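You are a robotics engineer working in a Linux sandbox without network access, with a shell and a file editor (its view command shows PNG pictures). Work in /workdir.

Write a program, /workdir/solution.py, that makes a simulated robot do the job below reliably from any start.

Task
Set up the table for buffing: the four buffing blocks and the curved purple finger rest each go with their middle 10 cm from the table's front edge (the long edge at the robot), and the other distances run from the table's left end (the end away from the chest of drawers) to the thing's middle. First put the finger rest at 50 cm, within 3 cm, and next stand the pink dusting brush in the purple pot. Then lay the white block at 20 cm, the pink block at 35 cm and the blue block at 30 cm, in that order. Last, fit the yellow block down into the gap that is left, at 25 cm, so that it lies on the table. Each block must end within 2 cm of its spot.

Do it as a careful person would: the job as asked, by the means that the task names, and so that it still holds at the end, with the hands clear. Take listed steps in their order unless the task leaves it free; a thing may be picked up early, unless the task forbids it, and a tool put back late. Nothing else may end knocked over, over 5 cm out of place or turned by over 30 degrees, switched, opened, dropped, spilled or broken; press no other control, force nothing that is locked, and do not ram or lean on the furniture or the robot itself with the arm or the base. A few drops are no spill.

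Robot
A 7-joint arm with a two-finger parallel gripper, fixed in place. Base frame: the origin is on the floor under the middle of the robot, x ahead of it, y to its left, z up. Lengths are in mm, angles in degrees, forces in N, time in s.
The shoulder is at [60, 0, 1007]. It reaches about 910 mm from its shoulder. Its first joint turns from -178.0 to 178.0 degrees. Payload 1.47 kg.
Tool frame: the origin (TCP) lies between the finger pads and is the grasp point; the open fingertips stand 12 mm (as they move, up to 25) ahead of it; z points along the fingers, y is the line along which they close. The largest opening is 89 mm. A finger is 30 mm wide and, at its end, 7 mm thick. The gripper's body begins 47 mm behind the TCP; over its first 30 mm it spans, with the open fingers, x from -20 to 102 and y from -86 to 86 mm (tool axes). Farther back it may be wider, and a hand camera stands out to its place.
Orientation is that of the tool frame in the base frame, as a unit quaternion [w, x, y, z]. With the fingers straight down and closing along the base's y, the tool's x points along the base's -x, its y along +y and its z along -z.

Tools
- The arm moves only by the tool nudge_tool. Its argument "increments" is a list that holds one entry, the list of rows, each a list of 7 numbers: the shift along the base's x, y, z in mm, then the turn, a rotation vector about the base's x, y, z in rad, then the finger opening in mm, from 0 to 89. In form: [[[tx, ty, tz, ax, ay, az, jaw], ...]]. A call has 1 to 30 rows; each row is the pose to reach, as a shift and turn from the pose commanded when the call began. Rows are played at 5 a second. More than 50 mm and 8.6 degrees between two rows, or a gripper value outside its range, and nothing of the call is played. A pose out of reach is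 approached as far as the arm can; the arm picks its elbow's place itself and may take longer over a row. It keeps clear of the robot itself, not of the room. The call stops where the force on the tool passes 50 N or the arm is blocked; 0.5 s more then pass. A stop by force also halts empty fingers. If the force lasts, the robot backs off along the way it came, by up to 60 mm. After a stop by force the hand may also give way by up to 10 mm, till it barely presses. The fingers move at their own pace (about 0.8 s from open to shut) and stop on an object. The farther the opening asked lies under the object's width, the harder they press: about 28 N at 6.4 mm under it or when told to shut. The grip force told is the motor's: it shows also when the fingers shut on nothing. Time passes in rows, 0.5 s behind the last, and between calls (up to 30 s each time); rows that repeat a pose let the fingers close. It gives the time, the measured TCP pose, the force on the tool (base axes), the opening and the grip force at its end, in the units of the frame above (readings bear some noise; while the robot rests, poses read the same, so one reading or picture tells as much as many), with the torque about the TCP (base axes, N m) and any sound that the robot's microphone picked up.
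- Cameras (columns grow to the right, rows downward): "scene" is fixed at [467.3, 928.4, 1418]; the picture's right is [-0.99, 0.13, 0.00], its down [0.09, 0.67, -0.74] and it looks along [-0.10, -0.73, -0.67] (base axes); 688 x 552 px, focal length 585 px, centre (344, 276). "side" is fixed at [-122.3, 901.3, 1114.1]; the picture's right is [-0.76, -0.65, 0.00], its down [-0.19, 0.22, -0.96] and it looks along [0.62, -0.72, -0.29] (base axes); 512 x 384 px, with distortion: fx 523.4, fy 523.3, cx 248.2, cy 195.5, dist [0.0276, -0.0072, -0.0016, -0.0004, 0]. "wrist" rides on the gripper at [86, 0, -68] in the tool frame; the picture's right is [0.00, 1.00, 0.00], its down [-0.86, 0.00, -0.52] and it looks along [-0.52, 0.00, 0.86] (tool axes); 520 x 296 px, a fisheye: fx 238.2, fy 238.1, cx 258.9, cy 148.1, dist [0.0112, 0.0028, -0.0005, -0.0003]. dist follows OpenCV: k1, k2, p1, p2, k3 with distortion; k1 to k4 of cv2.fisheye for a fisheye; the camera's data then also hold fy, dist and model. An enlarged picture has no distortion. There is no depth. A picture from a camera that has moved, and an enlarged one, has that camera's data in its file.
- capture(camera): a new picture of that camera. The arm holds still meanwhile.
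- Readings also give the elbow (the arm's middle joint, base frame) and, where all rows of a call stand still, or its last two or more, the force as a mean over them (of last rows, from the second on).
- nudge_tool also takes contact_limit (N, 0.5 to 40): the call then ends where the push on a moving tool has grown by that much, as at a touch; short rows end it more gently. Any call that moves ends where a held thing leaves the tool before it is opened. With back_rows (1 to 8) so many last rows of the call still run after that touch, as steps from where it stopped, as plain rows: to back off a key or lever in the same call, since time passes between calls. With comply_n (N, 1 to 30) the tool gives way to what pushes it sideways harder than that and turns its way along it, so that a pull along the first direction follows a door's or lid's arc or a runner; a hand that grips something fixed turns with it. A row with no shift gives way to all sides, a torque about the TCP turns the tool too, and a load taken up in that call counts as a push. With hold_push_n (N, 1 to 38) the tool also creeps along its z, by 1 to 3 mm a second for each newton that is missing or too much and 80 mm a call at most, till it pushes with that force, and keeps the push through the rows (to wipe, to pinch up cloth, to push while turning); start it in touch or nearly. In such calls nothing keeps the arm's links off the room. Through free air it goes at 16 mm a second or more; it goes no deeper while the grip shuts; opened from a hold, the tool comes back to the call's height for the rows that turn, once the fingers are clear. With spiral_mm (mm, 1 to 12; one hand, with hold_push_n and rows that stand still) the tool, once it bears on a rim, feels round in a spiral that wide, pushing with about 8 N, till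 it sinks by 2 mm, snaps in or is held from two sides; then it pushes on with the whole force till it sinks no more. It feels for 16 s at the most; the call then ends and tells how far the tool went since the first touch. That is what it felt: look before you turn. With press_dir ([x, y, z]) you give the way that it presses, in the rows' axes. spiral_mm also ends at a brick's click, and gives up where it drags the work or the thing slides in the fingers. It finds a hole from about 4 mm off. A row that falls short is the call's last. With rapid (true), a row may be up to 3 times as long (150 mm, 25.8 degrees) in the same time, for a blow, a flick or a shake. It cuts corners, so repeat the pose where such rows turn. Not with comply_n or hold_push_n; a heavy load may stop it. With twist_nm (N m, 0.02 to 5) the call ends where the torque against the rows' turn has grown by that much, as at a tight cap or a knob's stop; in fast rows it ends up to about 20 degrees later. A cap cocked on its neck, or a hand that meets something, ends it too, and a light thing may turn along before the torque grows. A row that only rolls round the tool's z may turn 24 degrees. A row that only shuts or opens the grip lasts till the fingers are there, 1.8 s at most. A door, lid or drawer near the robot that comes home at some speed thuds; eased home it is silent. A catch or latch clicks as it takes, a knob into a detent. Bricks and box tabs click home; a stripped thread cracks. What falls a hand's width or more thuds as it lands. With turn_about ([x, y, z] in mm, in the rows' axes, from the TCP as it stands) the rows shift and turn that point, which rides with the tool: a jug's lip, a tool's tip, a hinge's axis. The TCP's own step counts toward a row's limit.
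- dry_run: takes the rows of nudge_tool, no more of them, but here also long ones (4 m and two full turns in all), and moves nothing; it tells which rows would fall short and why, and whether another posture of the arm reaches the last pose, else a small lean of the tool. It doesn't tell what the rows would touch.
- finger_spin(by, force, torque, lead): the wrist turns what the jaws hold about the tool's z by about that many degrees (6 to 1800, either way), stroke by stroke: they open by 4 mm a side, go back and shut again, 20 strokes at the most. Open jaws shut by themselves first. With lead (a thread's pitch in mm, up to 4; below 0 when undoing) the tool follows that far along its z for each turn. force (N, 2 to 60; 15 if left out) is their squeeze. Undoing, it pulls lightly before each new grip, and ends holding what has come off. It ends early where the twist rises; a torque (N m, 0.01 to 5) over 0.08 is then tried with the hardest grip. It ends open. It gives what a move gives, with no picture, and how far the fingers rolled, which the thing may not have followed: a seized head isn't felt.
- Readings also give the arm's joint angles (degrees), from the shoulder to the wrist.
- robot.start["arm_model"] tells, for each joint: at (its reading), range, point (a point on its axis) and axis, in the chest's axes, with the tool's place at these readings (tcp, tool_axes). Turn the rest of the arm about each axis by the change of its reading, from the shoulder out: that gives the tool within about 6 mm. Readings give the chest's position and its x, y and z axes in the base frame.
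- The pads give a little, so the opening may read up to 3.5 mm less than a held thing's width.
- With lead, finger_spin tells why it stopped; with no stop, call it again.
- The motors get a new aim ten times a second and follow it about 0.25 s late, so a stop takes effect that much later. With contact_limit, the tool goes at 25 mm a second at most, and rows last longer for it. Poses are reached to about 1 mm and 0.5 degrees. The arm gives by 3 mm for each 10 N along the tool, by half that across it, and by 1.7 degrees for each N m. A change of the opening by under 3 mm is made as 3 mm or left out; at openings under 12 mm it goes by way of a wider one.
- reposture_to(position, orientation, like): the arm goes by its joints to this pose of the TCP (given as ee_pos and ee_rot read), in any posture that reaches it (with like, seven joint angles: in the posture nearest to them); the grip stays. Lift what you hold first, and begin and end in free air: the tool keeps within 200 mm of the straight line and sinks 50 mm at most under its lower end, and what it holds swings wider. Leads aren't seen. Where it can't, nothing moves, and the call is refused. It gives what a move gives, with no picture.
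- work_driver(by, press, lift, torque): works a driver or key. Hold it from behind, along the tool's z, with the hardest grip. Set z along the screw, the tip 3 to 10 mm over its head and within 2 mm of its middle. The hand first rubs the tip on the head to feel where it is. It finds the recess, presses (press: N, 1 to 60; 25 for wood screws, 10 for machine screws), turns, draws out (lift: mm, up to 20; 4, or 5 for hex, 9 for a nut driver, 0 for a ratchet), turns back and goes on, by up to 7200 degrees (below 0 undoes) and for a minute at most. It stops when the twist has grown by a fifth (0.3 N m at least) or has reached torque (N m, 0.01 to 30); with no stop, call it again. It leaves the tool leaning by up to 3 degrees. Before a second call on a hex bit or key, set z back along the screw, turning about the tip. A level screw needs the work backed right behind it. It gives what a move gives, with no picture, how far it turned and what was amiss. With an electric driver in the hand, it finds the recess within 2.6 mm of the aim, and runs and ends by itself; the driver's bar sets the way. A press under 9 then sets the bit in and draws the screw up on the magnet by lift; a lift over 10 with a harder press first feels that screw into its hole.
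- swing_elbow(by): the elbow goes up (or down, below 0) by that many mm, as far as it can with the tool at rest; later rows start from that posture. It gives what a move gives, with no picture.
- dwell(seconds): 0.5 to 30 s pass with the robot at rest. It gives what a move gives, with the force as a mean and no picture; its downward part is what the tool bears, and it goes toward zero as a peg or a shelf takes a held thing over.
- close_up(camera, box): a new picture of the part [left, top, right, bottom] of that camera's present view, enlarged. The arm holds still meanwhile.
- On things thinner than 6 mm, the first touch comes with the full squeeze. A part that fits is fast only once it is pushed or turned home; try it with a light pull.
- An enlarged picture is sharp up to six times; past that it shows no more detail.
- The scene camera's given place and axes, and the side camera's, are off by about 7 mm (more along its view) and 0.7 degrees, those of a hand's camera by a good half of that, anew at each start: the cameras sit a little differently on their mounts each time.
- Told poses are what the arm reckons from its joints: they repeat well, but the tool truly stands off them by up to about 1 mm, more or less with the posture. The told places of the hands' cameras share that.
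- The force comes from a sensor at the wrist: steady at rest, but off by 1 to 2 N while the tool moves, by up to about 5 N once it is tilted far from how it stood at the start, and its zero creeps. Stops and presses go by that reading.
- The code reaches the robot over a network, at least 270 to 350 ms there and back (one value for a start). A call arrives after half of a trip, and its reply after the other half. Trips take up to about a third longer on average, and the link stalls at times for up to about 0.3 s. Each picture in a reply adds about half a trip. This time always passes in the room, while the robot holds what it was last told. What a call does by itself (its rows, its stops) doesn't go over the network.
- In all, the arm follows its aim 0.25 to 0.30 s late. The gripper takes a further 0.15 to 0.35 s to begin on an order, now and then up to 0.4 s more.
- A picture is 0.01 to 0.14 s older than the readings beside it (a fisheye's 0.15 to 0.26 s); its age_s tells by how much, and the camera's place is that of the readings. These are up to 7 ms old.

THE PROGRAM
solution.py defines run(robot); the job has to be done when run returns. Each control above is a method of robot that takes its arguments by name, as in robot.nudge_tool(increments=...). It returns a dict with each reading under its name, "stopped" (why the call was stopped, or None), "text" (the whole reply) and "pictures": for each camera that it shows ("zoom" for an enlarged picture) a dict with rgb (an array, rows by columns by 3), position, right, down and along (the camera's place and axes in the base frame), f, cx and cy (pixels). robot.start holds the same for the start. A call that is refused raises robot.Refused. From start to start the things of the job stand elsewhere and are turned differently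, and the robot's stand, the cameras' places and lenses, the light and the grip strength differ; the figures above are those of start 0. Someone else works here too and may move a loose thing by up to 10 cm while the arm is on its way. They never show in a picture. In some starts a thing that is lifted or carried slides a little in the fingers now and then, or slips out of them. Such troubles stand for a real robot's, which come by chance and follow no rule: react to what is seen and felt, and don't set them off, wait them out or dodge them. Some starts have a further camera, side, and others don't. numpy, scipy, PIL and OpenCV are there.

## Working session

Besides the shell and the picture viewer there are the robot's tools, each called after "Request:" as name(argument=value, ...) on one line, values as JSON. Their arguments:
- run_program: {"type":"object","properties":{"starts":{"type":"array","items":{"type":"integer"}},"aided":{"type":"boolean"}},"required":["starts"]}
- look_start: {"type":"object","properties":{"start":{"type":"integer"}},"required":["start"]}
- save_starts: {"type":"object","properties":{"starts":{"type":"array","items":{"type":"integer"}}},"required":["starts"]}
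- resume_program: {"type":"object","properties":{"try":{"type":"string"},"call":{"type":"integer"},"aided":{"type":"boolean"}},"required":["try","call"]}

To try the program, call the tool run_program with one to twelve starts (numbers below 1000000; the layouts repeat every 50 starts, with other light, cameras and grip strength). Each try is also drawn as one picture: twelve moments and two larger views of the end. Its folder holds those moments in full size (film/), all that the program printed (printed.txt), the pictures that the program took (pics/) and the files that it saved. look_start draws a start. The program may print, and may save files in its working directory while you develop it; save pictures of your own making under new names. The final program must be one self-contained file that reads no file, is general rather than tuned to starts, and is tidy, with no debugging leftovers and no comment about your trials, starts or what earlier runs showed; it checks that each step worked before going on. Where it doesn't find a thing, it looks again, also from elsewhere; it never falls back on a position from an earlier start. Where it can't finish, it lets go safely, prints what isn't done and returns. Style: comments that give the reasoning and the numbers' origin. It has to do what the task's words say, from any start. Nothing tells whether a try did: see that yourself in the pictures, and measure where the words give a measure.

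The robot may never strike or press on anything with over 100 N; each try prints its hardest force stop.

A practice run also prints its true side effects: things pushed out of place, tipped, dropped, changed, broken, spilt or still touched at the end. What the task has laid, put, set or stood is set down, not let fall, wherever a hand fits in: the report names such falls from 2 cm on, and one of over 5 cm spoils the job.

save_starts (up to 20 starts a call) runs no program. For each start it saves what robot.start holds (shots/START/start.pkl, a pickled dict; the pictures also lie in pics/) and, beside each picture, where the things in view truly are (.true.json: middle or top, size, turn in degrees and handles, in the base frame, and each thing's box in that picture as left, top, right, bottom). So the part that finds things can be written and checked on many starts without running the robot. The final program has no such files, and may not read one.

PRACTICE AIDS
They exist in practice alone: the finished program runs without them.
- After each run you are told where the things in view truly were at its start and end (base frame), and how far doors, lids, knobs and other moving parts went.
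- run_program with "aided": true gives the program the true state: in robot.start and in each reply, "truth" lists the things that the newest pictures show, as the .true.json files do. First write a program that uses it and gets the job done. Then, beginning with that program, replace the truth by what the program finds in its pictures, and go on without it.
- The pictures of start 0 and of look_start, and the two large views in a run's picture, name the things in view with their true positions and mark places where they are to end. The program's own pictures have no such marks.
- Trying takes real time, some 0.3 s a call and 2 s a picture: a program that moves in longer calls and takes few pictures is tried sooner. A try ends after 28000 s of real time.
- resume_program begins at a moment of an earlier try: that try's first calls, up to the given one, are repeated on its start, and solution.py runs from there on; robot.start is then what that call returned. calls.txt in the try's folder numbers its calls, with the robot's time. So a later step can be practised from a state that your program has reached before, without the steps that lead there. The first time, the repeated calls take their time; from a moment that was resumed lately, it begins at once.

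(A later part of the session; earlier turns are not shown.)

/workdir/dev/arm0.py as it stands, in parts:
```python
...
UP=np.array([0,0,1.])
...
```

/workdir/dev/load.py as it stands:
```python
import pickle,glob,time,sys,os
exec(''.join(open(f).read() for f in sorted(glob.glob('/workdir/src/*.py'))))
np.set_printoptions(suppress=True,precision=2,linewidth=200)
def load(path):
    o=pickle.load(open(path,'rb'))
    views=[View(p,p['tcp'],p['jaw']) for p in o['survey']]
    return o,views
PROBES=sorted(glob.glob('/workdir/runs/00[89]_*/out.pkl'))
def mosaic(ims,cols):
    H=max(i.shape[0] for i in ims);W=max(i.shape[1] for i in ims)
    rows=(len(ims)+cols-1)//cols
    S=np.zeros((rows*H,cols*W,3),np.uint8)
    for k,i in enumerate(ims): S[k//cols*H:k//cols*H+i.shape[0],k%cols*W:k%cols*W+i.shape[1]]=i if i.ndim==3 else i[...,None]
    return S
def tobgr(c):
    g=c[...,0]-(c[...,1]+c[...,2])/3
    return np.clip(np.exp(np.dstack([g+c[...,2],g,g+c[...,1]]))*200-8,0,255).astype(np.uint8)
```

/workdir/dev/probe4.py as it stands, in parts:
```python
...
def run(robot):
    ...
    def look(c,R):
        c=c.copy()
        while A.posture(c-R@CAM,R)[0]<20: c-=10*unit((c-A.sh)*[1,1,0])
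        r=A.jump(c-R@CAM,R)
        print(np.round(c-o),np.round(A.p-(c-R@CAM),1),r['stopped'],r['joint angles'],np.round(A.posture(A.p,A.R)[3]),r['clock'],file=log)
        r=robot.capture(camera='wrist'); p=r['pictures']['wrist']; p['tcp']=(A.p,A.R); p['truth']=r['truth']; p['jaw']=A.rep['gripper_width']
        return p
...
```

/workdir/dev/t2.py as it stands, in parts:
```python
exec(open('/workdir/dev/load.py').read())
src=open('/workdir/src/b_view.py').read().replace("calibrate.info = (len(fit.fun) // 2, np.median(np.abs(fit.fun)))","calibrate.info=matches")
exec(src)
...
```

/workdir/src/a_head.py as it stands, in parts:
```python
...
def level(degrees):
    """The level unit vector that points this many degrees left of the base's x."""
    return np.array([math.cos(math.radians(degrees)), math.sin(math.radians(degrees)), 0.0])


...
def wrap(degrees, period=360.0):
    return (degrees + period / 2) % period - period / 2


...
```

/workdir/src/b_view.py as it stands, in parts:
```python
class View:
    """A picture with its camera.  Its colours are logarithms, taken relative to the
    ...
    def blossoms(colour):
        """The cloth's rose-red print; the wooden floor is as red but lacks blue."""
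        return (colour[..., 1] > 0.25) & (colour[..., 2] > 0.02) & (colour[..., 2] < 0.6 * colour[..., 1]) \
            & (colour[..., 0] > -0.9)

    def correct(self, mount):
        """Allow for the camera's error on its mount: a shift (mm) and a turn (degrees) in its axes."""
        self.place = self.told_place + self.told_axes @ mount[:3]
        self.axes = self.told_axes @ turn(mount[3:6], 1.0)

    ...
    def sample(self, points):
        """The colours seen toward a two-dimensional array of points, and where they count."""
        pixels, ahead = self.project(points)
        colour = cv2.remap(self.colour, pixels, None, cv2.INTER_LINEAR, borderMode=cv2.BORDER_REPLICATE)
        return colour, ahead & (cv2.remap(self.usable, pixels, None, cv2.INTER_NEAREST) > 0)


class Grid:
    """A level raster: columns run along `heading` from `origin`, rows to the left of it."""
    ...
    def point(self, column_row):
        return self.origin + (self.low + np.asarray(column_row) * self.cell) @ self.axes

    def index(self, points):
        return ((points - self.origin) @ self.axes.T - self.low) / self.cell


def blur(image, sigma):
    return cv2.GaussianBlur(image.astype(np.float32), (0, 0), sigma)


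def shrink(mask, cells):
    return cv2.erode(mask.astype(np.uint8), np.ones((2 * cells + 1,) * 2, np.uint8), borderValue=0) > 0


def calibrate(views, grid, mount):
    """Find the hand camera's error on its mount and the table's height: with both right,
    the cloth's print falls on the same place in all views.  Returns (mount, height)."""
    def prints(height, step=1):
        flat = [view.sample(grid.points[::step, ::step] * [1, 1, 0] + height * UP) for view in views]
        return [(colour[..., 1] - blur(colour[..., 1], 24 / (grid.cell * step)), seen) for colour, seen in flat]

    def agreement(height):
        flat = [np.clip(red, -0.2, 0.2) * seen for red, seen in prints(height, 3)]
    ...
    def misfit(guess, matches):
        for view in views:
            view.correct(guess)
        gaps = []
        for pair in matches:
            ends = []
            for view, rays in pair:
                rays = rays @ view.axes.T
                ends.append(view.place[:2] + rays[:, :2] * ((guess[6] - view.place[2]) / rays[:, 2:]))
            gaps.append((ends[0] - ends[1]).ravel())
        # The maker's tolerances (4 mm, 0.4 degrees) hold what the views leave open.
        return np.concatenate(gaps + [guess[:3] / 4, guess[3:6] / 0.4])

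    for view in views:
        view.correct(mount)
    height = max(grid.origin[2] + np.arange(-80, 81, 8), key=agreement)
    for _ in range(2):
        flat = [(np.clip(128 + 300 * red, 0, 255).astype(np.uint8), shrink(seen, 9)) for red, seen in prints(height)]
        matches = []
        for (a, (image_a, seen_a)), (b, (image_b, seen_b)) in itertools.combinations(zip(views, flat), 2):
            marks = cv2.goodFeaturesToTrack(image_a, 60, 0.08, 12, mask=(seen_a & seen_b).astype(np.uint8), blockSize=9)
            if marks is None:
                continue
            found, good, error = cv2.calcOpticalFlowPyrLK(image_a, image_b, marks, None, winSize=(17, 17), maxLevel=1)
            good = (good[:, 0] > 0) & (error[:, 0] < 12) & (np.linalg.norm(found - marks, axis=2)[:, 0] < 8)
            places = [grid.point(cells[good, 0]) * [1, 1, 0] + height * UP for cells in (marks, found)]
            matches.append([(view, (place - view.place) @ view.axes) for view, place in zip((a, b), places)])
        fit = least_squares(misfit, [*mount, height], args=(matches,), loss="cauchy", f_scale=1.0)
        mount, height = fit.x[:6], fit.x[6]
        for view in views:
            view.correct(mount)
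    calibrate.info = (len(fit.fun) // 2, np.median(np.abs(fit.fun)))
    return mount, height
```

```bash
cd /workdir; python3 - <<'E'
s=open('src/b_view.py').read()
s=s.replace("def calibrate(views, grid, mount):","def calibrate(views, grid, mount, height_known):")
s=s.replace("return np.concatenate(gaps + [guess[:3] / 4, guess[3:6] / 0.4])","return np.concatenate(gaps + [guess[:3] / 4, guess[3:6] / 0.4])")
s=s.replace("""    height = max(grid.origin[2] + np.arange(-80, 81, 8), key=agreement)
""","""    height = grid.origin[2]
    if not height_known:
        height = max(height + np.arange(-80, 81, 8), key=agreement)
""")
s=s.replace("""        gaps = []
        for pair in matches:""","""        top = height if height_known else guess[6]
        gaps = []
        for pair in matches:""").replace("((guess[6] - view.place[2])","((top - view.place[2])")
s=s.replace("    calibrate.info = (len(fit.fun) // 2, np.median(np.abs(fit.fun)))\n","")
open('src/b_view.py','w').write(s)
E
cat > src/c_table.py <<'E'
TABLE_SIZE = (1500.0, 720.0)    # length and depth; only used to recognise the table from afar
USUAL_HEIGHT = 760.0            # a desk's usual height; the first guess, then measured


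class Table:
    """The front left corner of the top, and the heading from the front edge toward the back."""

    def __init__(self, corner, heading):
        self.corner, self.heading = np.array(corner, float), heading
        self.back, self.right = level(heading), level(heading - 90)
        self.height = self.corner[2]

    def at(self, from_left, from_front, above=0.0):
        return self.corner + from_left * self.right + from_front * self.back + above * UP

    def measure(self, point):
        return (point - self.corner) @ np.array([self.right, self.back]).T

    def grid(self, from_left, from_front, cell):
        return Grid(self.corner, self.heading - 90, from_left, from_front, cell)


def spot_table(views):
    """Roughly place the table: the rectangle, facing the robot, that holds the most blossom print."""
    cell, best = 20, (0.0, None)
    room = Grid(USUAL_HEIGHT * UP, 0, (-1700, 1700), (-1700, 1700), cell / 4)
    votes = np.zeros(room.shape, np.float32)
    for view in views:
        colour, seen = view.sample(room.points)
        density = blur(view.blossoms(colour) & seen, 6) / np.maximum(blur(seen, 6), 0.1)
        votes += seen * np.clip(density / 0.06 - 1, -1, 1)
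    size = tuple(int(side / cell) for side in TABLE_SIZE)
    for heading in range(-180, 180, 2):
        grid = Grid(room.origin, heading - 90, (-1700, 1700), (60, 1400), cell)
        turned = cv2.remap(votes, room.index(grid.points).astype(np.float32), None, cv2.INTER_LINEAR)
        inside = cv2.boxFilter(turned, -1, size, anchor=(0, 0), normalize=False, borderType=cv2.BORDER_CONSTANT)
        row, column = np.unravel_index(inside.argmax(), inside.shape)
        if inside[row, column] > best[0]:
            best = inside[row, column], Table(grid.point((column - 0.5, row - 0.5)), heading)
    return best[1] if best[0] > 150 else None    # 150 cells: a patch of cloth of a quarter metre square


def trace_table(views, rough):
    """Fit the front edge and the left end where the bright cloth gives way to the darker
    floor.  Returns the table, or None if either step in brightness is not there."""
    def strongest_step(grid):
        """The row of the grid at which it gets brighter for good, and by how much."""
        steps, counts = 0.0, 0.0
        for view in views:
            colour, seen = view.sample(grid.points)
            bright, both = colour[..., 0], seen[6:] & seen[:-6]
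            steps += (np.clip(bright[6:] - bright[:-6], -0.35, 0.35) * both).sum(1)
            counts += both.sum(1)
        # A row that less than one view's worth of pixels covers can't win.
        profile = ndimage.gaussian_filter1d(steps / np.maximum(counts, grid.shape[1]), 1.5)
        return profile.max(), grid.low[1] + (profile.argmax() + 3) * grid.cell

    def front(heading):
        return strongest_step(Grid(rough.at(450, 0), heading - 90, (-350, 350), (-90, 90), 1.5))

    heading = rough.heading
    for reach, step in ((8, 1.0), (1, 0.1)):
        heading = max(heading + np.arange(-reach, reach + step / 2, step), key=lambda h: front(h)[0])
    front_step, inward = front(heading)
    corner = rough.at(450, 0) + inward * level(heading) - 450 * level(heading - 90)
    left_step, inward = strongest_step(Grid(corner, heading + 180, (-330, -20), (-200, 200), 1.5))
    trace_table.info = front_step, left_step
    if min(front_step, left_step) < 0.08:
        return None
    return Table(corner + inward * level(heading - 90), heading)


E
cat > dev/t3.py <<'E'
exec(open('/workdir/dev/load.py').read())
import json
def err(T,c,yaw): return T.measure(c), round(wrap(T.heading-yaw),2)
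for s in sorted(int(x) for x in os.listdir('/workdir/shots')):
    d=pickle.load(open(f'/workdir/shots/{s}/start.pkl','rb'))
    t=[x for x in json.load(open(f'/workdir/shots/{s}/pics/000_scene.true.json'))['things'] if 'strip' in x['name']][0]
    yaw=t['yaw']+90; c=np.array(t['top'])-135*level(yaw)+750*level(yaw+90)
    q=d['ee_rot']; tool=(np.array(d['ee_pos']),Rotation.from_quat([*q[1:],q[0]]).as_matrix())
    T=spot_table([View(d['pictures']['scene']),View(d['pictures']['wrist'],tool,89)])
    print(s,*(err(T,c,yaw) if T else [None]),end=' | ')
print()
for f in PROBES:
    o,views=load(f); c,b,l,yaw=o['table']
    m,h=calibrate(views,Grid(c,yaw-90,(0,1000),(0,560),2),np.zeros(6),True)
    pickle.dump((m,h),open(f.replace('out.pkl','cal.pkl'),'wb'))
    t=time.time();T=trace_table(views,Table(c+[30,-40,0],yaw+3)); print(f[14:28],h,*err(T,c,yaw),np.array(trace_table.info),round(time.time()-t,1))
E
python3 dev/t3.py
```

```text
0 [ 5.2  55.34] 4.0 | 1 [-0.53 52.31] 6.0 | 2 [30. 20.] 0.0 | 3 [ 29.16 -81.81] -10.0 | 4 [ 144.38 -103.67] -8.0 | 5 [  46.77 -133.59] -16.0 | 6 [  16.31 -127.09] -14.0 | 7 [  39.07 -120.88] -12.0 | 8 [10. 30.] 0.0 | 9 [33.83 13.71] -2.0 | 10 [ 28.57 -12.78] -4.0 | 11 [28.89 59.52] 2.0 | 12 [-11.17  36.03] 2.0 | 13 [18.57 61.73] 4.0 | 14 [24.23 89.49] 8.0 | 15 [ 62.11 -18.07] -2.0 | 16 [  -0.72 -151.28] -14.0 | 17 [ 99.73 207.89] 14.0 | 18 [ 59.73 207.89] 14.0 | 19 [ 39.92 -70.49] -10.0 | 20 [-2.88 27.8 ] 2.0 | 21 [ 5.2  55.34] 4.0 | 22 [ 76.76 203.7 ] 14.0 | 23 [70.  0.] 0.0 | 24 [ 8.69 65.22] 4.0 | 25 [  59.28 -131.28] -14.0 | 26 [ 40.86 -46.23] -8.0 | 27 [-20.  20.] 0.0 | 28 [27.15 29.55] 2.0 | 29 [43.86 -8.04] -2.0 | 30 [ 23.86 -48.04] -2.0 | 31 [  16.89 -120.09] -12.0 | 32 [18.86 57.77] 2.0 | 33 [24.23 89.49] 8.0 | 34 [ 3.86 -8.04] -2.0 |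 35 [ 64.25 -79.44] -6.0 | 36 [ 9.74 77.53] 6.0 | 37 [30. 20.] 0.0 | 38 [20. 30.] 0.0 | 39 [39.02 -9.71] -6.0 | 40 [20.  0.] 0.0 | 41 [-2.88 47.8 ] 2.0 | 42 [ 19.73 207.89] 14.0 | 43 [30. 20.] 0.0 | 44 [-34.8   55.34] 4.0 | 45 [43.97 77.36] 6.0 | 46 [ 64.25 -79.44] -6.0 | 47 [ 49.3  -14.94] -6.0 | 48 [23.97 57.36] 6.0 | 49 [18.57 61.73] 4.0 | 50 [10. 20.] 0.0 | 77 [20. 20.] 0.0 | 127 [-25.28  56.45] 8.0 | 1000 [64.23 89.49] 8.0 | 5027 [ 4.52 67.81] 6.0 | 99999 [52.08  3.68] -2.0 | 
008_start27/ou 760.0 [-1.99 -1.32] 0.1 [0.27 0.2 ] 1.0
008_start4/out 760.0 [-2.98 -1.7 ] 0.1 [0.22 0.21] 1.0
009_start11/ou 760.0 [-3.33  1.72] 0.5 [0.23 0.2 ] 1.0
009_start18/ou 760.0 [-2.98 -1.7 ] 0.1 [0.25 0.19] 1.0
009_start2/out 760.0 [-3.07  0.66] 0.2 [0.25 0.2 ] 1.0
009_start22/ou 760.0 [-3.16  0.01] 0.3 [0.22 0.19] 0.9
009_start35/ou 760.0 [-3.16  0.01] 0.3 [0.25 0.2 ] 1.0
009_start36/ou 760.0 [-3.16  1.51] 0.3 [0.23 0.2 ] 0.9
009_start7/out 760.0 [-1.48 -1.7 ] 0.1 [0.25 0.18] 0.9
009_start77/ou 760.0 [-3.6  -0.59] 0.2 [0.24 0.19] 1.0
```

```bash
cd /workdir; python3 - <<'E'
s=open('src/c_table.py').read()
a=s.index("def spot_table"); b=s.index("def trace_table")
s=s[:a]+'''def spot_table(views):
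    """Roughly place the table.  Its front edge is the line with blossom print behind it
    and none toward the robot; its left end is where that print stops."""
    room = Grid(USUAL_HEIGHT * UP, 0, (-1500, 1500), (-1500, 1500), 5)
    votes, weight = np.zeros((2, *room.shape), np.float32)
    for view in views:
        colour, seen = view.sample(room.points)
        density = blur(view.blossoms(colour) & seen, 6) / np.maximum(blur(seen, 6), 0.1)
        votes += seen * np.clip(density / 0.06 - 1, -1, 1)    # the print covers a fifth of the cloth
        weight += seen
    votes /= np.maximum(weight, 1)
    band, best = 20, (0.0, None)
    for heading in range(-180, 180):
        grid = Grid(room.origin, heading - 90, (-1200, 800), (-200, 900), 10)
        turned = cv2.remap(votes, room.index(grid.points).astype(np.float32), None, cv2.INTER_LINEAR)
        total = np.cumsum(turned.sum(1))
        behind, before = total[2 * band:] - total[band:-band], total[band:-band] - total[:-2 * band]
        step = np.minimum(behind - before, 4 * behind)
        row = step.argmax() + band
        if step.max() > best[0]:
            from_right = np.cumsum(turned[row + 2:row + 30, ::-1].sum(0))
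            best = step.max(), Table(grid.point((grid.shape[1] - 1 - from_right.argmax(), row)), heading)
    spot_table.info = best[0]
    return best[1] if best[0] > 600 else None    # 600: about 15 cm of edge seen from both sides


'''+s[b:]
s=s.replace("TABLE_SIZE = (1500.0, 720.0)    # length and depth; only used to recognise the table from afar\n","")
open('src/c_table.py','w').write(s)
E
sed -i "s/print(s,\*(err(T,c,yaw) if T else \[None\]),end=' | ')/print(s,*(err(T,c,yaw) if T else [None]),int(spot_table.info),end=' | ')/" dev/t3.py; sed -i 's/return T.measure(c), round/return T.measure(c).round(), round/' dev/t3.py; python3 dev/t3.py | head -1
```

```text
0 [-3. 48.] 2.0 4235 | 1 [ 4. 24.] 1.0 4168 | 2 [-3. 38.] 2.0 3646 | 3 [ 21. -42.] -3.0 2633 | 4 [-56.  34.] 1.0 3699 | 5 [ 4. 54.] 3.0 3229 | 6 [ 29. -63.] -4.0 2568 | 7 [ 10. -10.] 0.0 2825 | 8 [16. 26.] -1.0 3436 | 9 [13. 43.] 1.0 4121 | 10 [ 24. -36.] -2.0 2892 | 11 [36.  5.] -1.0 3172 | 12 [4. 3.] 1.0 2865 | 13 [ 4. 33.] 1.0 3907 | 14 [-16.  53.] 6.0 3659 | 15 [-6. 69.] 5.0 3369 | 16 [-10.  43.] 5.0 3158 | 17 [20. 10.] 0.0 3281 | 18 [-23.  38.] 2.0 4191 | 19 [17.  5.] -1.0 3112 | 20 [ 16. -80.] -5.0 2319 | 21 [ 1. 42.] 3.0 4196 | 22 [-19.  56.] 3.0 3832 | 23 [13. 14.] 1.0 4373 | 24 [14. 34.] 1.0 3363 | 25 [-1. 62.] 7.0 2146 | 26 [ 20. -10.] 0.0 2702 | 27 [30. 20.] 0.0 5056 | 28 [ 7. 30.] 2.0 4146 | 29 [20. 20.] 0.0 4266 | 30 [ 5. 35.] 4.0 4566 | 31 [-31.  55.] 5.0 3036 | 32 [ 9. 48.] 2.0 4259 | 33 [ 5. 65.] 4.0 4054 | 34 [-63.  28.] 2.0 2808 | 35 [17. 17.] -1.0 4104 | 36 [-1. 40.] 2.0 4046 | 37 [20. 20.] 0.0 4254 | 38 [16.  7.] -1.0 4458 | 39 [11. 62.] 8.0 2886 | 40 [11. 44.] 3.0 4352 | 41 [ 0. 10.] 0.0 2938 | 42 [-83.  28.] 2.0 3368 | 43 [10. 20.] 0.0 2934 | 44 [ -3. -24.] -1.0 2596 | 45 [-3. 36.] 2.0 4080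 | 46 [20. 30.] 0.0 4138 | 47 [ 4. 65.] 10.0 1413 | 48 [ 3. 23.] 1.0 3962 | 49 [-10.  20.] 0.0 4150 | 50 [20. 20.] 0.0 3874 | 77 [23. 15.] 1.0 4437 | 127 [-5. 28.] 6.0 4777 | 1000 [-10.  39.] 5.0 3815 | 5027 [-10.  10.] 0.0 4139 | 99999 [19. 46.] 2.0 3568 | 
```

```bash
cd /workdir; python3 - <<'E'
s=open('src/c_table.py').read()
s=s.replace("""        votes += seen * np.clip(density / 0.06 - 1, -1, 1)    # the print covers a fifth of the cloth
""","""        floor = (colour[..., 2] < -0.1) & (colour[..., 1] > 0.08) & (colour[..., 0] < -0.1) | (colour[..., 0] < -1.0)
        # The print covers a fifth of the cloth, in patches, so a bare spot says little.
        votes += seen * np.where(floor, -1, np.clip(density / 0.05 - 0.3, -1, 1))
""").replace("& seen, 6) / np.maximum(blur(seen, 6), 0.1)","& seen, 8) / np.maximum(blur(seen, 8), 0.1)")
s=s.replace("from_right = np.cumsum(turned[row + 2:row + 30, ::-1].sum(0))","from_right = np.cumsum(turned[row + 2:row + 30, ::-1].sum(0))")
open('src/c_table.py','w').write(s)
E
python3 dev/t3.py | head -1
```

```text
0 [43. 34.] 1.0 4197 | 1 [10.  0.] 0.0 4681 | 2 [17. -4.] -1.0 3851 | 3 [23. 14.] 1.0 3368 | 4 [-30.   0.] 0.0 4237 | 5 [50. 10.] 0.0 3857 | 6 [30.  0.] 0.0 2917 | 7 [53. 15.] 1.0 3781 | 8 [ 4. 24.] 1.0 3843 | 9 [ 0. 10.] 0.0 4797 | 10 [10. 10.] 0.0 3812 | 11 [49. 59.] 4.0 3556 | 12 [39. 26.] 2.0 3415 | 13 [ 4. 23.] 1.0 4639 | 14 [-3. 38.] 2.0 4160 | 15 [50. 10.] 0.0 4011 | 16 [37. 20.] 2.0 3636 | 17 [-10.   0.] 0.0 3897 | 18 [0. 0.] 0.0 3930 | 19 [10.  0.] 0.0 3616 | 20 [ 30. -10.] 0.0 3349 | 21 [13. -6.] 1.0 4500 | 22 [10. 20.] 0.0 3821 | 23 [ -0. -10.] 0.0 4363 | 24 [60. 20.] 0.0 3735 | 25 [35. 48.] 6.0 2855 | 26 [57. 16.] 2.0 3399 | 27 [10. 10.] 0.0 4893 | 28 [ 3. -5.] 1.0 4461 | 29 [57. -4.] -1.0 4405 | 30 [50.  0.]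 0.0 4462 | 31 [-17.  13.] 1.0 3673 | 32 [ 4. 34.] 1.0 4418 | 33 [ 5. 75.] 4.0 3987 | 34 [-53.  18.] 2.0 3364 | 35 [ 11. -20.] -3.0 3987 | 36 [10. 10.] 0.0 4934 | 37 [-10.  10.] 0.0 4760 | 38 [-4. -3.] -1.0 5020 | 39 [44. 23.] 1.0 3473 | 40 [10.  0.] 0.0 4914 | 41 [15. 45.] 4.0 3266 | 42 [-50.   0.] 0.0 3535 | 43 [50. 10.] 0.0 3939 | 44 [27. 28.] 2.0 3397 | 45 [-10.  30.] 0.0 4311 | 46 [60. 10.] 0.0 4284 | 47 [9. 8.] 2.0 1871 | 48 [14. -6.] -2.0 4210 | 49 [-14.  -3.] -1.0 4331 | 50 [ 3. 14.] 1.0 4487 | 77 [7. 5.] -1.0 4654 | 127 [-5.  9.] 4.0 4504 | 1000 [-9. 52.] 3.0 4212 | 5027 [37.  5.] -1.0 4544 | 99999 [70. 10.] 0.0 4174 | 
```

```bash
cd /workdir; cat > src/d_relief.py <<'E'
def bare_cloth(views, grid):
    """Per view, where on the table's plane it sees bare cloth.  Cloth looks alike from
    everywhere, whereas the image of anything that stands on it shifts with the viewpoint."""
    flat = []
    for view in views:
        colour, seen = view.sample(grid.points)
        colour = blur(colour, 0.8)
        detail = colour - blur(colour, 5)
        steep = (view.place[2] - grid.origin[2]) / np.linalg.norm(grid.points - view.place, axis=2)
        flat.append((colour, detail, blur((detail ** 2).sum(2), 2), shrink(seen, 2) & (steep > 0.45)))
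    bare = [np.zeros(grid.shape, bool) for _ in views]
    for a, b in itertools.combinations(range(len(views)), 2):
        (colour_a, detail_a, energy_a, seen_a), (colour_b, detail_b, energy_b, seen_b) = flat[a], flat[b]
        gap = blur(((detail_a - detail_b) ** 2).sum(2), 2)
        tint = blur(np.abs(colour_a - colour_b)[..., 1:].sum(2), 1.5)
        mean = (colour_a + colour_b) / 2
        # Plain surfaces agree by chance, so they count only if they have the ground's tint.
        printed = (gap < 0.3 * (energy_a + energy_b)) & (np.minimum(energy_a, energy_b) > 0.02 ** 2)
        plain = (gap < 0.025 ** 2) & (mean[..., 1] < 0.05) & (mean[..., 2] < 0.05)
        agree = seen_a & seen_b & (tint < 0.08) & (mean[..., 0] > -0.8) & (printed | plain)
        bare[a] |= agree
        bare[b] |= agree
    return [(mask, seen) for mask, (_, _, _, seen) in zip(bare, flat)]


def relief(views, table):
    fine = table.grid((-60, 1100), (-60, 760), 2.5)
    grid = table.grid((0, 1000), (0, 600), 5)
    masks = bare_cloth(views, fine)
    relief.masks = masks
    heights, standing = np.zeros(grid.shape, np.float32), np.ones(grid.shape, bool)
    for above in range(5, 135, 5):
        clear, hidden = np.zeros((2, *grid.shape))
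        for view, (bare, seen) in zip(views, masks):
            reach = (view.place[2] - table.height) / (view.place[2] - table.height - above)
            cells = fine.index(view.place + (grid.points + above * UP - view.place) * reach).astype(np.float32)
            state = cv2.remap((seen * 1 + bare * 1).astype(np.uint8), cells, None, cv2.INTER_NEAREST)
            clear += state == 2
            hidden += state == 1
        standing &= (clear < 0.3 * hidden)
        heights[standing] = above + 5
    return grid, cv2.morphologyEx(heights, cv2.MORPH_OPEN, np.ones((2, 2), np.uint8))


E
cat >> dev/load.py <<'E'
def ready(f):
    o,views=load(f); c,b,l,yaw=o['table']; m,h=pickle.load(open(f.replace('out.pkl','cal.pkl'),'rb'))
    for v in views: v.correct(m)
    return o,views,Table(c,yaw),m
def heat(H,mx=130):
    im=cv2.applyColorMap(np.clip(H*255/mx,0,255).astype(np.uint8),cv2.COLORMAP_TURBO); im[H==0]=0
    return im[::-1]
E
cat > dev/t4.py <<'E'
exec(open('/workdir/dev/load.py').read())
ims=[]
for f in PROBES[2:8]:
    o,views,T,m=ready(f); t=time.time()
    g,H=relief(views,T); print(time.time()-t)
    ims.append(cv2.resize(heat(H),None,fx=2.5,fy=2.5,interpolation=0))
fine=T.grid((-60, 1100), (-60, 760), 2.5)
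for k in (0,4,5):
    c,s=views[k].sample(fine.points); im=tobgr(c); b,s=relief.masks[k]; im[~b]=im[~b]*0.45+[0,80,0]; im[~s]=0; ims.append(im[::-1])
cv2.imwrite('/workdir/v/a.png',mosaic(ims,3))
E
python3 dev/t4.py
```

```text
0.7504198551177979
0.7135739326477051
0.6750390529632568
0.6909089088439941
0.6781289577484131
0.6953051090240479
```

View /workdir/v/a.png

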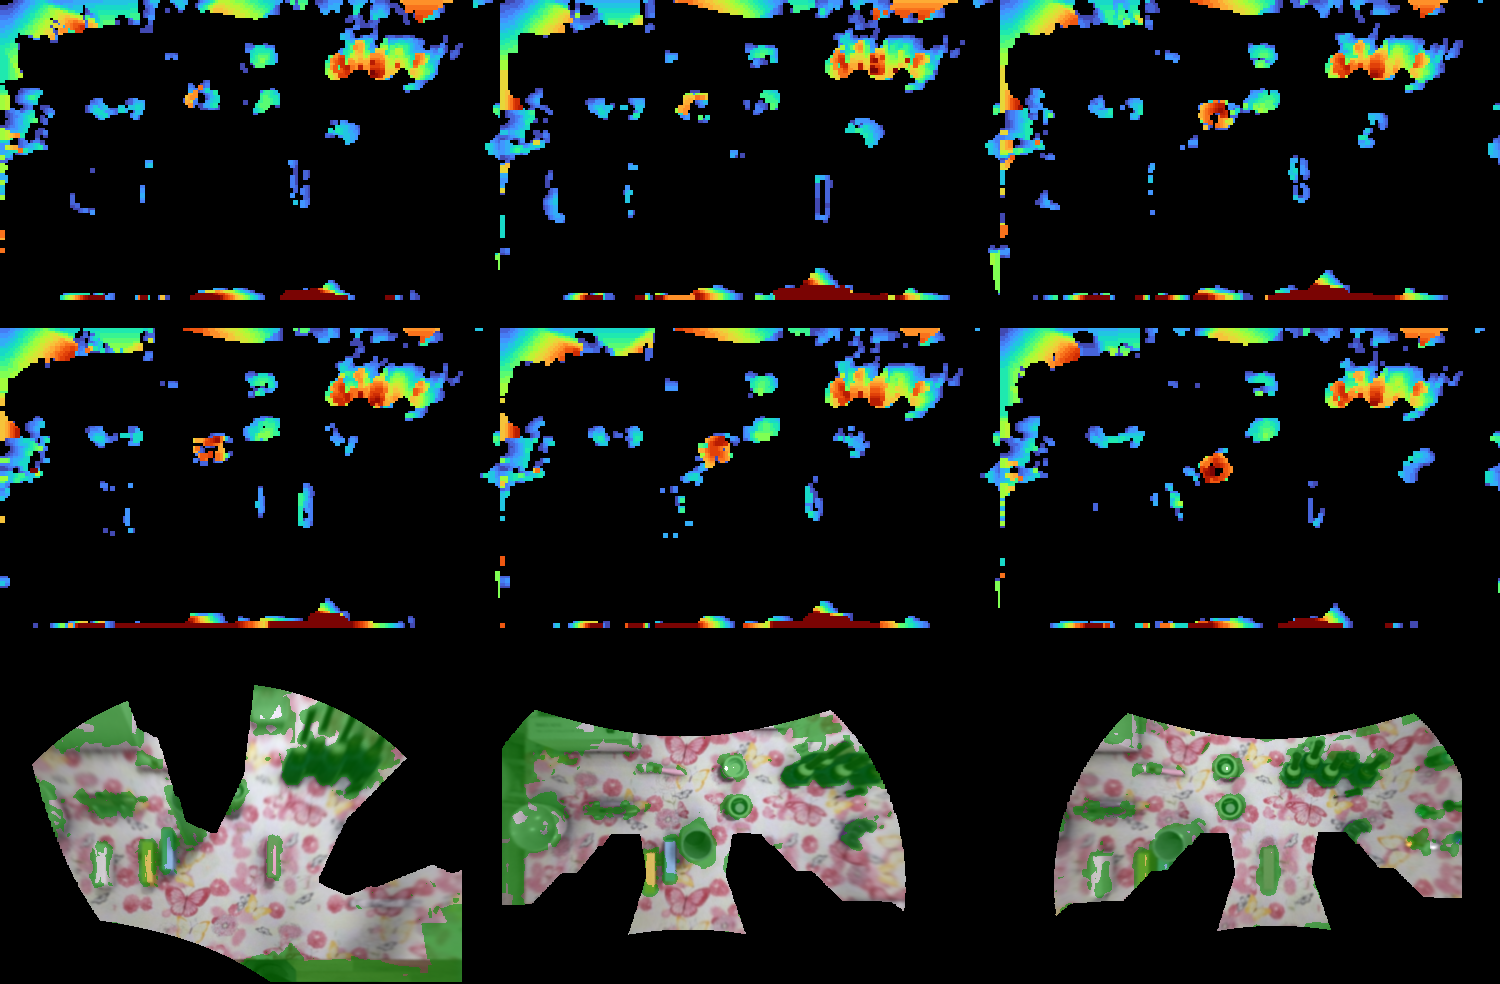

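```bash
cd /workdir; cat > src/d_relief.py <<'E'
def bare_cloth(views, grid):
    """Per view, where on the table's plane it sees bare cloth.  Cloth looks alike from
    everywhere, whereas the image of anything that stands on it shifts with the viewpoint."""
    flat = []
    for view in views:
        colour, seen = view.sample(grid.points)
        colour = blur(colour, 0.8)
        detail = colour - blur(colour, 5)
        steep = (view.place[2] - grid.origin[2]) / np.linalg.norm(grid.points - view.place, axis=2)
        flat.append((colour, detail, blur((detail ** 2).sum(2), 2), shrink(seen, 2) & (steep > 0.42)))
    agreed, compared = np.zeros((2, len(views), *grid.shape))
    for a, b in itertools.combinations(range(len(views)), 2):
        (colour_a, detail_a, energy_a, seen_a), (colour_b, detail_b, energy_b, seen_b) = flat[a], flat[b]
        gap = blur(((detail_a - detail_b) ** 2).sum(2), 2)
        tint = blur(np.abs(colour_a - colour_b)[..., 1:].sum(2), 1.5)
        bright, red, blue = np.moveaxis(colour_a + colour_b, 2, 0) / 2
        # Plain surfaces agree by chance, so they count only if they have the ground's tint.
        printed = (gap < 0.2 * (energy_a + energy_b)) & (np.minimum(energy_a, energy_b) > 0.025 ** 2)
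        plain = (gap < 0.025 ** 2) & (red < 0.04) & (blue < 0.04)
        like_cloth = (bright > -0.8) & (red > -0.08) & (blue < 0.07 + 0.45 * np.maximum(red, 0))
        agreed[[a, b]] += seen_a & seen_b & (tint < 0.07) & like_cloth & (printed | plain)
        compared[[a, b]] += seen_a & seen_b
    masks = []
    for count, total in zip(agreed, compared):
        covered = (count < np.where(total > 3, 2, 1)) & (total > 0)
        covered = cv2.morphologyEx(covered.astype(np.uint8), cv2.MORPH_CLOSE, np.ones((7, 7), np.uint8))
        masks.append((covered == 0, total > 0))
    return masks


def relief(views, table):
    fine = table.grid((5, 1150), (5, 720), 2.5)
    grid = table.grid((0, 1100), (0, 640), 5)
    masks = bare_cloth(views, fine)
    relief.masks = masks
    heights, standing = np.zeros(grid.shape, np.float32), np.ones(grid.shape, bool)
    for above in range(5, 125, 5):
        clear, hidden = np.zeros((2, *grid.shape))
        for view, (bare, seen) in zip(views, masks):
            reach = (view.place[2] - table.height) / (view.place[2] - table.height - above)
            cells = fine.index(view.place + (grid.points + above * UP - view.place) * reach).astype(np.float32)
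            state = cv2.remap((seen * (1 + bare)).astype(np.uint8), cells, None, cv2.INTER_NEAREST)
            clear += state == 2
            hidden += state == 1
        standing &= (clear <= 0.26 * hidden) & ((hidden > 0) | (above > 5))
        heights[standing] = above
    return grid, cv2.morphologyEx(heights, cv2.MORPH_OPEN, np.ones((3, 3), np.uint8))


E
sed -i 's/fine=T.grid((-60, 1100), (-60, 760), 2.5)/fine=T.grid((5, 1150), (5, 720), 2.5)/' dev/t4.py; python3 dev/t4.py
```

```text
0.6821804046630859
0.6304810047149658
0.6766772270202637
0.6878066062927246
0.6482675075531006
0.6256060600280762
```

View /workdir/v/a.png

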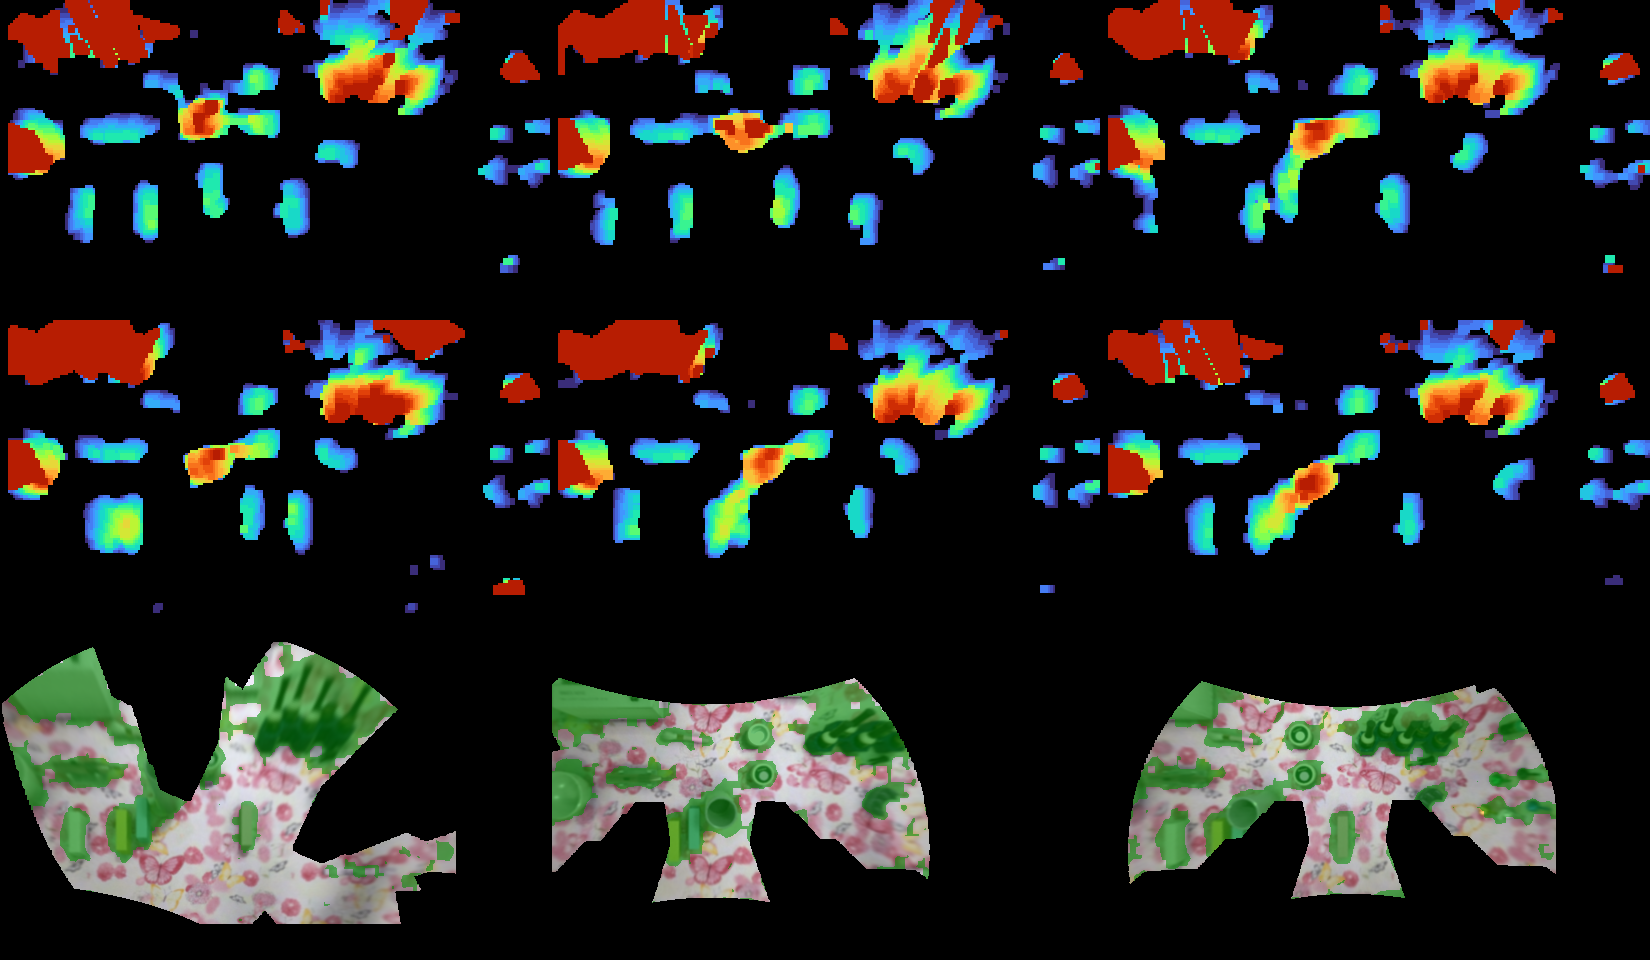

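```bash
cd /workdir; cat >> dev/load.py <<'E'
def truths(truth):
    out={}; k=0
    for t in truth:
        n={'glitter finger rest':'rest','dusting brush':'brush','brush pot':'pot'}.get(t['name'])
        if t['name']=='buffing block': n=['white','pink','blue','yellow'][k]; k+=1
        if n: out[n]=(np.array(t['centre']),t['yaw'],t.get('tilt',0))
    return out
E
cat > dev/t5.py <<'E'
exec(open('/workdir/dev/load.py').read())
import collections
S=collections.defaultdict(list); ims=[]
for f in PROBES:
    o,views,T,m=ready(f); tr=truths(o['start']['truth'])
    near=[View(n[1],n[1]['tcp'],n[1]['jaw']) for n in o['near']]
    zoom=[View(n[2],n[2]['tcp'],n[2]['jaw']) for n in o['near']]
    for v in near+zoom: v.correct(m)
    for i,(name,(c,yaw,_)) in enumerate(tr.items()):
        parts={'brush':[('handle',(-50,0),(-3,3),13),('ferrule',(8,17),(-3,3),14),('tuft',(28,48),(-5,5),20)],'pot':[('potin',(-12,12),(-12,12),80),('rim',(28.5,30.5),(-2,2),80)],'rest':[('rest',(-15,15),(-8,8),18)]}.get(name,[(name,(-42,42),(-9,9),25)])
        for pn,a,b,h in parts:
            g=Grid(c*[1,1,0]+(760+h)*UP,yaw,a,b,1)
            for kind,vs in (('s',views),('n',[near[i]]),('z',[zoom[i]])):
                for v in vs:
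                    col,seen=v.sample(g.points)
                    if seen.all() and (v.place[2]-760)/np.linalg.norm(v.place-c)>0.7 and not (name=='pot' and '77' in f): S[pn,kind].append(np.median(col.reshape(-1,3),0))
        if name in('brush','rest','pot') and len(ims)<24:
            g=Grid(c*[1,1,0]+(760+{'brush':10,'rest':16,'pot':80}[name])*UP,yaw,(-70,70),(-45,45),0.5)
            im=tobgr(zoom[i].sample(g.points)[0]); im[90,::4]=(0,255,0); im[::4,140]=(0,255,0); im[::20,::20]=(0,255,0); ims.append(im[::-1])
for k,v in S.items():
    v=np.array(v); print(k,len(v),'med',np.median(v,0),'lo',np.percentile(v,3,0),'hi',np.percentile(v,97,0))
cv2.imwrite('/workdir/v/a.png',mosaic(ims,6))
E
python3 dev/t5.py
```

```text
('rest', 's') 45 med [-0.82  0.4   0.62] lo [-1.03  0.3   0.39] hi [-0.04  0.45  0.66]
('rest', 'n') 10 med [-0.77  0.42  0.65] lo [-0.98  0.39  0.62] hi [-0.63  0.44  0.68]
('rest', 'z') 10 med [-0.76  0.44  0.67] lo [-1.    0.41  0.65] hi [-0.63  0.45  0.7 ]
('handle', 's') 30 med [0.   0.23 0.13] lo [-0.11  0.17  0.09] hi [0.1  0.25 0.14]
('handle', 'n') 10 med [0.03 0.21 0.13] lo [-0.03  0.2   0.12] hi [0.08 0.23 0.13]
('handle', 'z') 10 med [0.03 0.23 0.14] lo [-0.06  0.22  0.13] hi [0.07 0.24 0.14]
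('ferrule', 's') 30 med [-0.58  0.25 -0.08] lo [-0.76  0.11 -0.16] hi [-0.02  0.29 -0.03]
('ferrule', 'n') 10 med [-0.29  0.19 -0.13] lo [-0.45  0.17 -0.16] hi [-0.2   0.23 -0.09]
('ferrule', 'z') 10 med [-0.38  0.22 -0.14] lo [-0.51  0.19 -0.16] hi [-0.21  0.25 -0.13]
('tuft', 's') 30 med [0.01 0.09 0.06] lo [-0.07  0.07  0.05] hi [0.06 0.09 0.07]
('tuft', 'n') 10 med [0.04 0.08 0.07] lo [-0.01  0.08  0.06] hi [0.06 0.09 0.07]
('tuft', 'z') 10 med [0.09 0.08 0.07] lo [0.05 0.08 0.06] hi [0.14 0.09 0.07]
('potin', 's') 29 med [-1.2   0.26  0.35] lo [-1.57  0.19  0.3 ] hi [-0.63  0.32  0.47]
('potin', 'n') 9 med [-0.77  0.2   0.32] lo [-1.3   0.19  0.29] hi [-0.72  0.22  0.32]
('potin', 'z') 9 med [-0.79  0.21  0.32] lo [-1.33  0.2   0.3 ] hi [-0.73  0.23  0.33]
('rim', 's') 29 med [-0.15  0.15  0.23] lo [-0.35  0.09  0.13] hi [-0.02  0.19  0.26]
('rim', 'n') 9 med [-0.16  0.15  0.24] lo [-0.27  0.12  0.2 ] hi [-0.04  0.17  0.27]
('rim', 'z') 9 med [-0.23  0.17  0.25] lo [-0.3   0.15  0.23] hi [-0.08  0.18  0.29]
('white', 's') 35 med [0.1  0.01 0.02] lo [-0.06 -0.    0.01] hi [0.17 0.02 0.03]
('white', 'n') 9 med [0.13 0.01 0.02] lo [-0.12  0.    0.01] hi [0.17 0.02 0.03]
('white', 'z') 9 med [0.16 0.01 0.02] lo [-0.13  0.    0.02] hi [0.25 0.02 0.03]
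('pink', 's') 37 med [0.04 0.3  0.16] lo [-0.04  0.2   0.14] hi [0.14 0.33 0.17]
('pink', 'n') 10 med [0.02 0.32 0.16] lo [-0.06  0.31  0.15] hi [0.09 0.32 0.16]
('pink', 'z') 10 med [-0.    0.31  0.15] lo [-0.1   0.3   0.15] hi [0.06 0.32 0.16]
('blue', 's') 33 med [-0.04 -0.22  0.2 ] lo [-0.12 -0.24  0.17] hi [ 0.08 -0.21  0.21]
('blue', 'n') 10 med [-0.01 -0.22  0.2 ] lo [-0.07 -0.23  0.19] hi [ 0.03 -0.22  0.21]
('blue', 'z') 10 med [-0.03 -0.22  0.2 ] lo [-0.06 -0.23  0.19] hi [ 0.01 -0.21  0.22]
('yellow', 's') 38 med [-0.17  0.14 -0.63] lo [-0.23  0.13 -0.65] hi [-0.11  0.14 -0.61]
('yellow', 'n') 10 med [-0.14  0.13 -0.63] lo [-0.16  0.13 -0.65] hi [-0.12  0.14 -0.62]
('yellow', 'z') 10 med [-0.13  0.14 -0.64] lo [-0.15  0.13 -0.65] hi [-0.08  0.14 -0.64]
```

View /workdir/v/a.png

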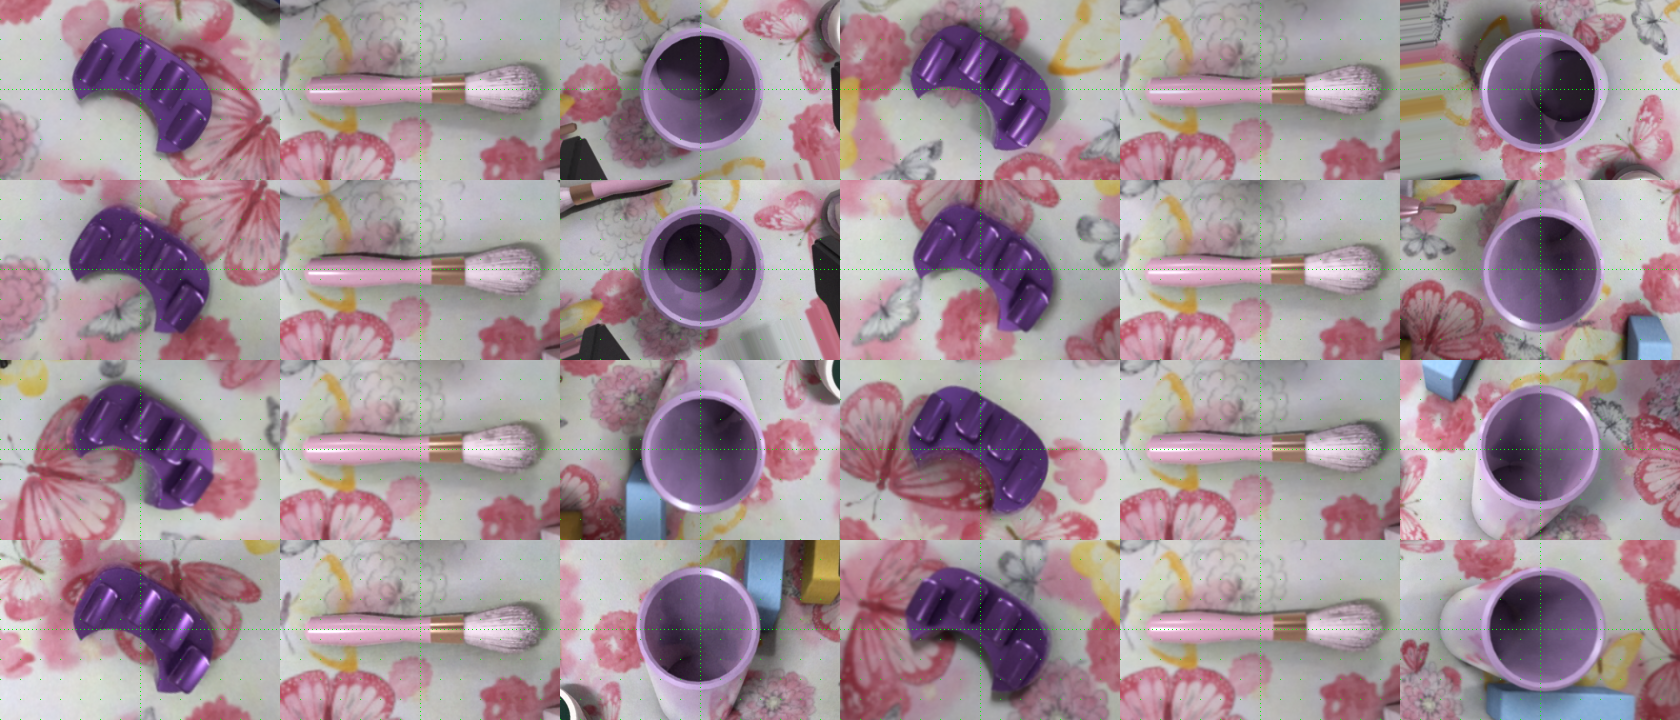

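```bash
cd /workdir; cat > dev/t6.py <<'E'
exec(open('/workdir/dev/load.py').read())
acc=0
for f in PROBES:
    o,views,T,m=ready(f); tr=truths(o['start']['truth']); n=o['near'][0]
    v=View(n[2],n[2]['tcp'],n[2]['jaw']); v.correct(m); c,yaw,_=tr['rest']
    g=Grid(c*[1,1,0]+772*UP,yaw-34,(-50,50),(-40,40),0.25)
    col,_=v.sample(g.points); acc=acc+((col[...,2]>0.3)&(col[...,2]>col[...,1]))/len(PROBES); last=tobgr(col)
cs=max(cv2.findContours((acc>0.55).astype(np.uint8),0,1)[0],key=len)
print((cv2.approxPolyDP(cs,3,True)[:,0]*0.25+[-50,-40]).tolist())
M=cv2.moments(cs); print(M['m10']/M['m00']/4-50,M['m01']/M['m00']/4-40)
cv2.imwrite('/workdir/v/a.png',np.hstack([np.dstack([acc*255]*3).astype(np.uint8),last])[::-1])
E
python3 dev/t6.py
```

```text
[[-32.0, -14.75], [-34.0, -5.75], [-33.25, 10.0], [-30.75, 16.25], [-22.5, 21.0], [-4.5, 23.25], [15.75, 23.0], [28.0, 19.25], [33.5, 14.5], [36.0, 10.0], [37.5, 3.25], [37.0, -9.5], [34.0, -15.5], [26.75, -21.0], [25.0, -21.25], [21.5, -18.5], [19.0, -13.0], [15.0, -8.75], [10.25, -5.75], [5.25, -4.75], [-6.0, -6.0], [-15.0, -10.5], [-20.25, -15.75], [-22.75, -21.5], [-26.0, -20.5]]
1.5956154004419005 3.8391612770487242
```

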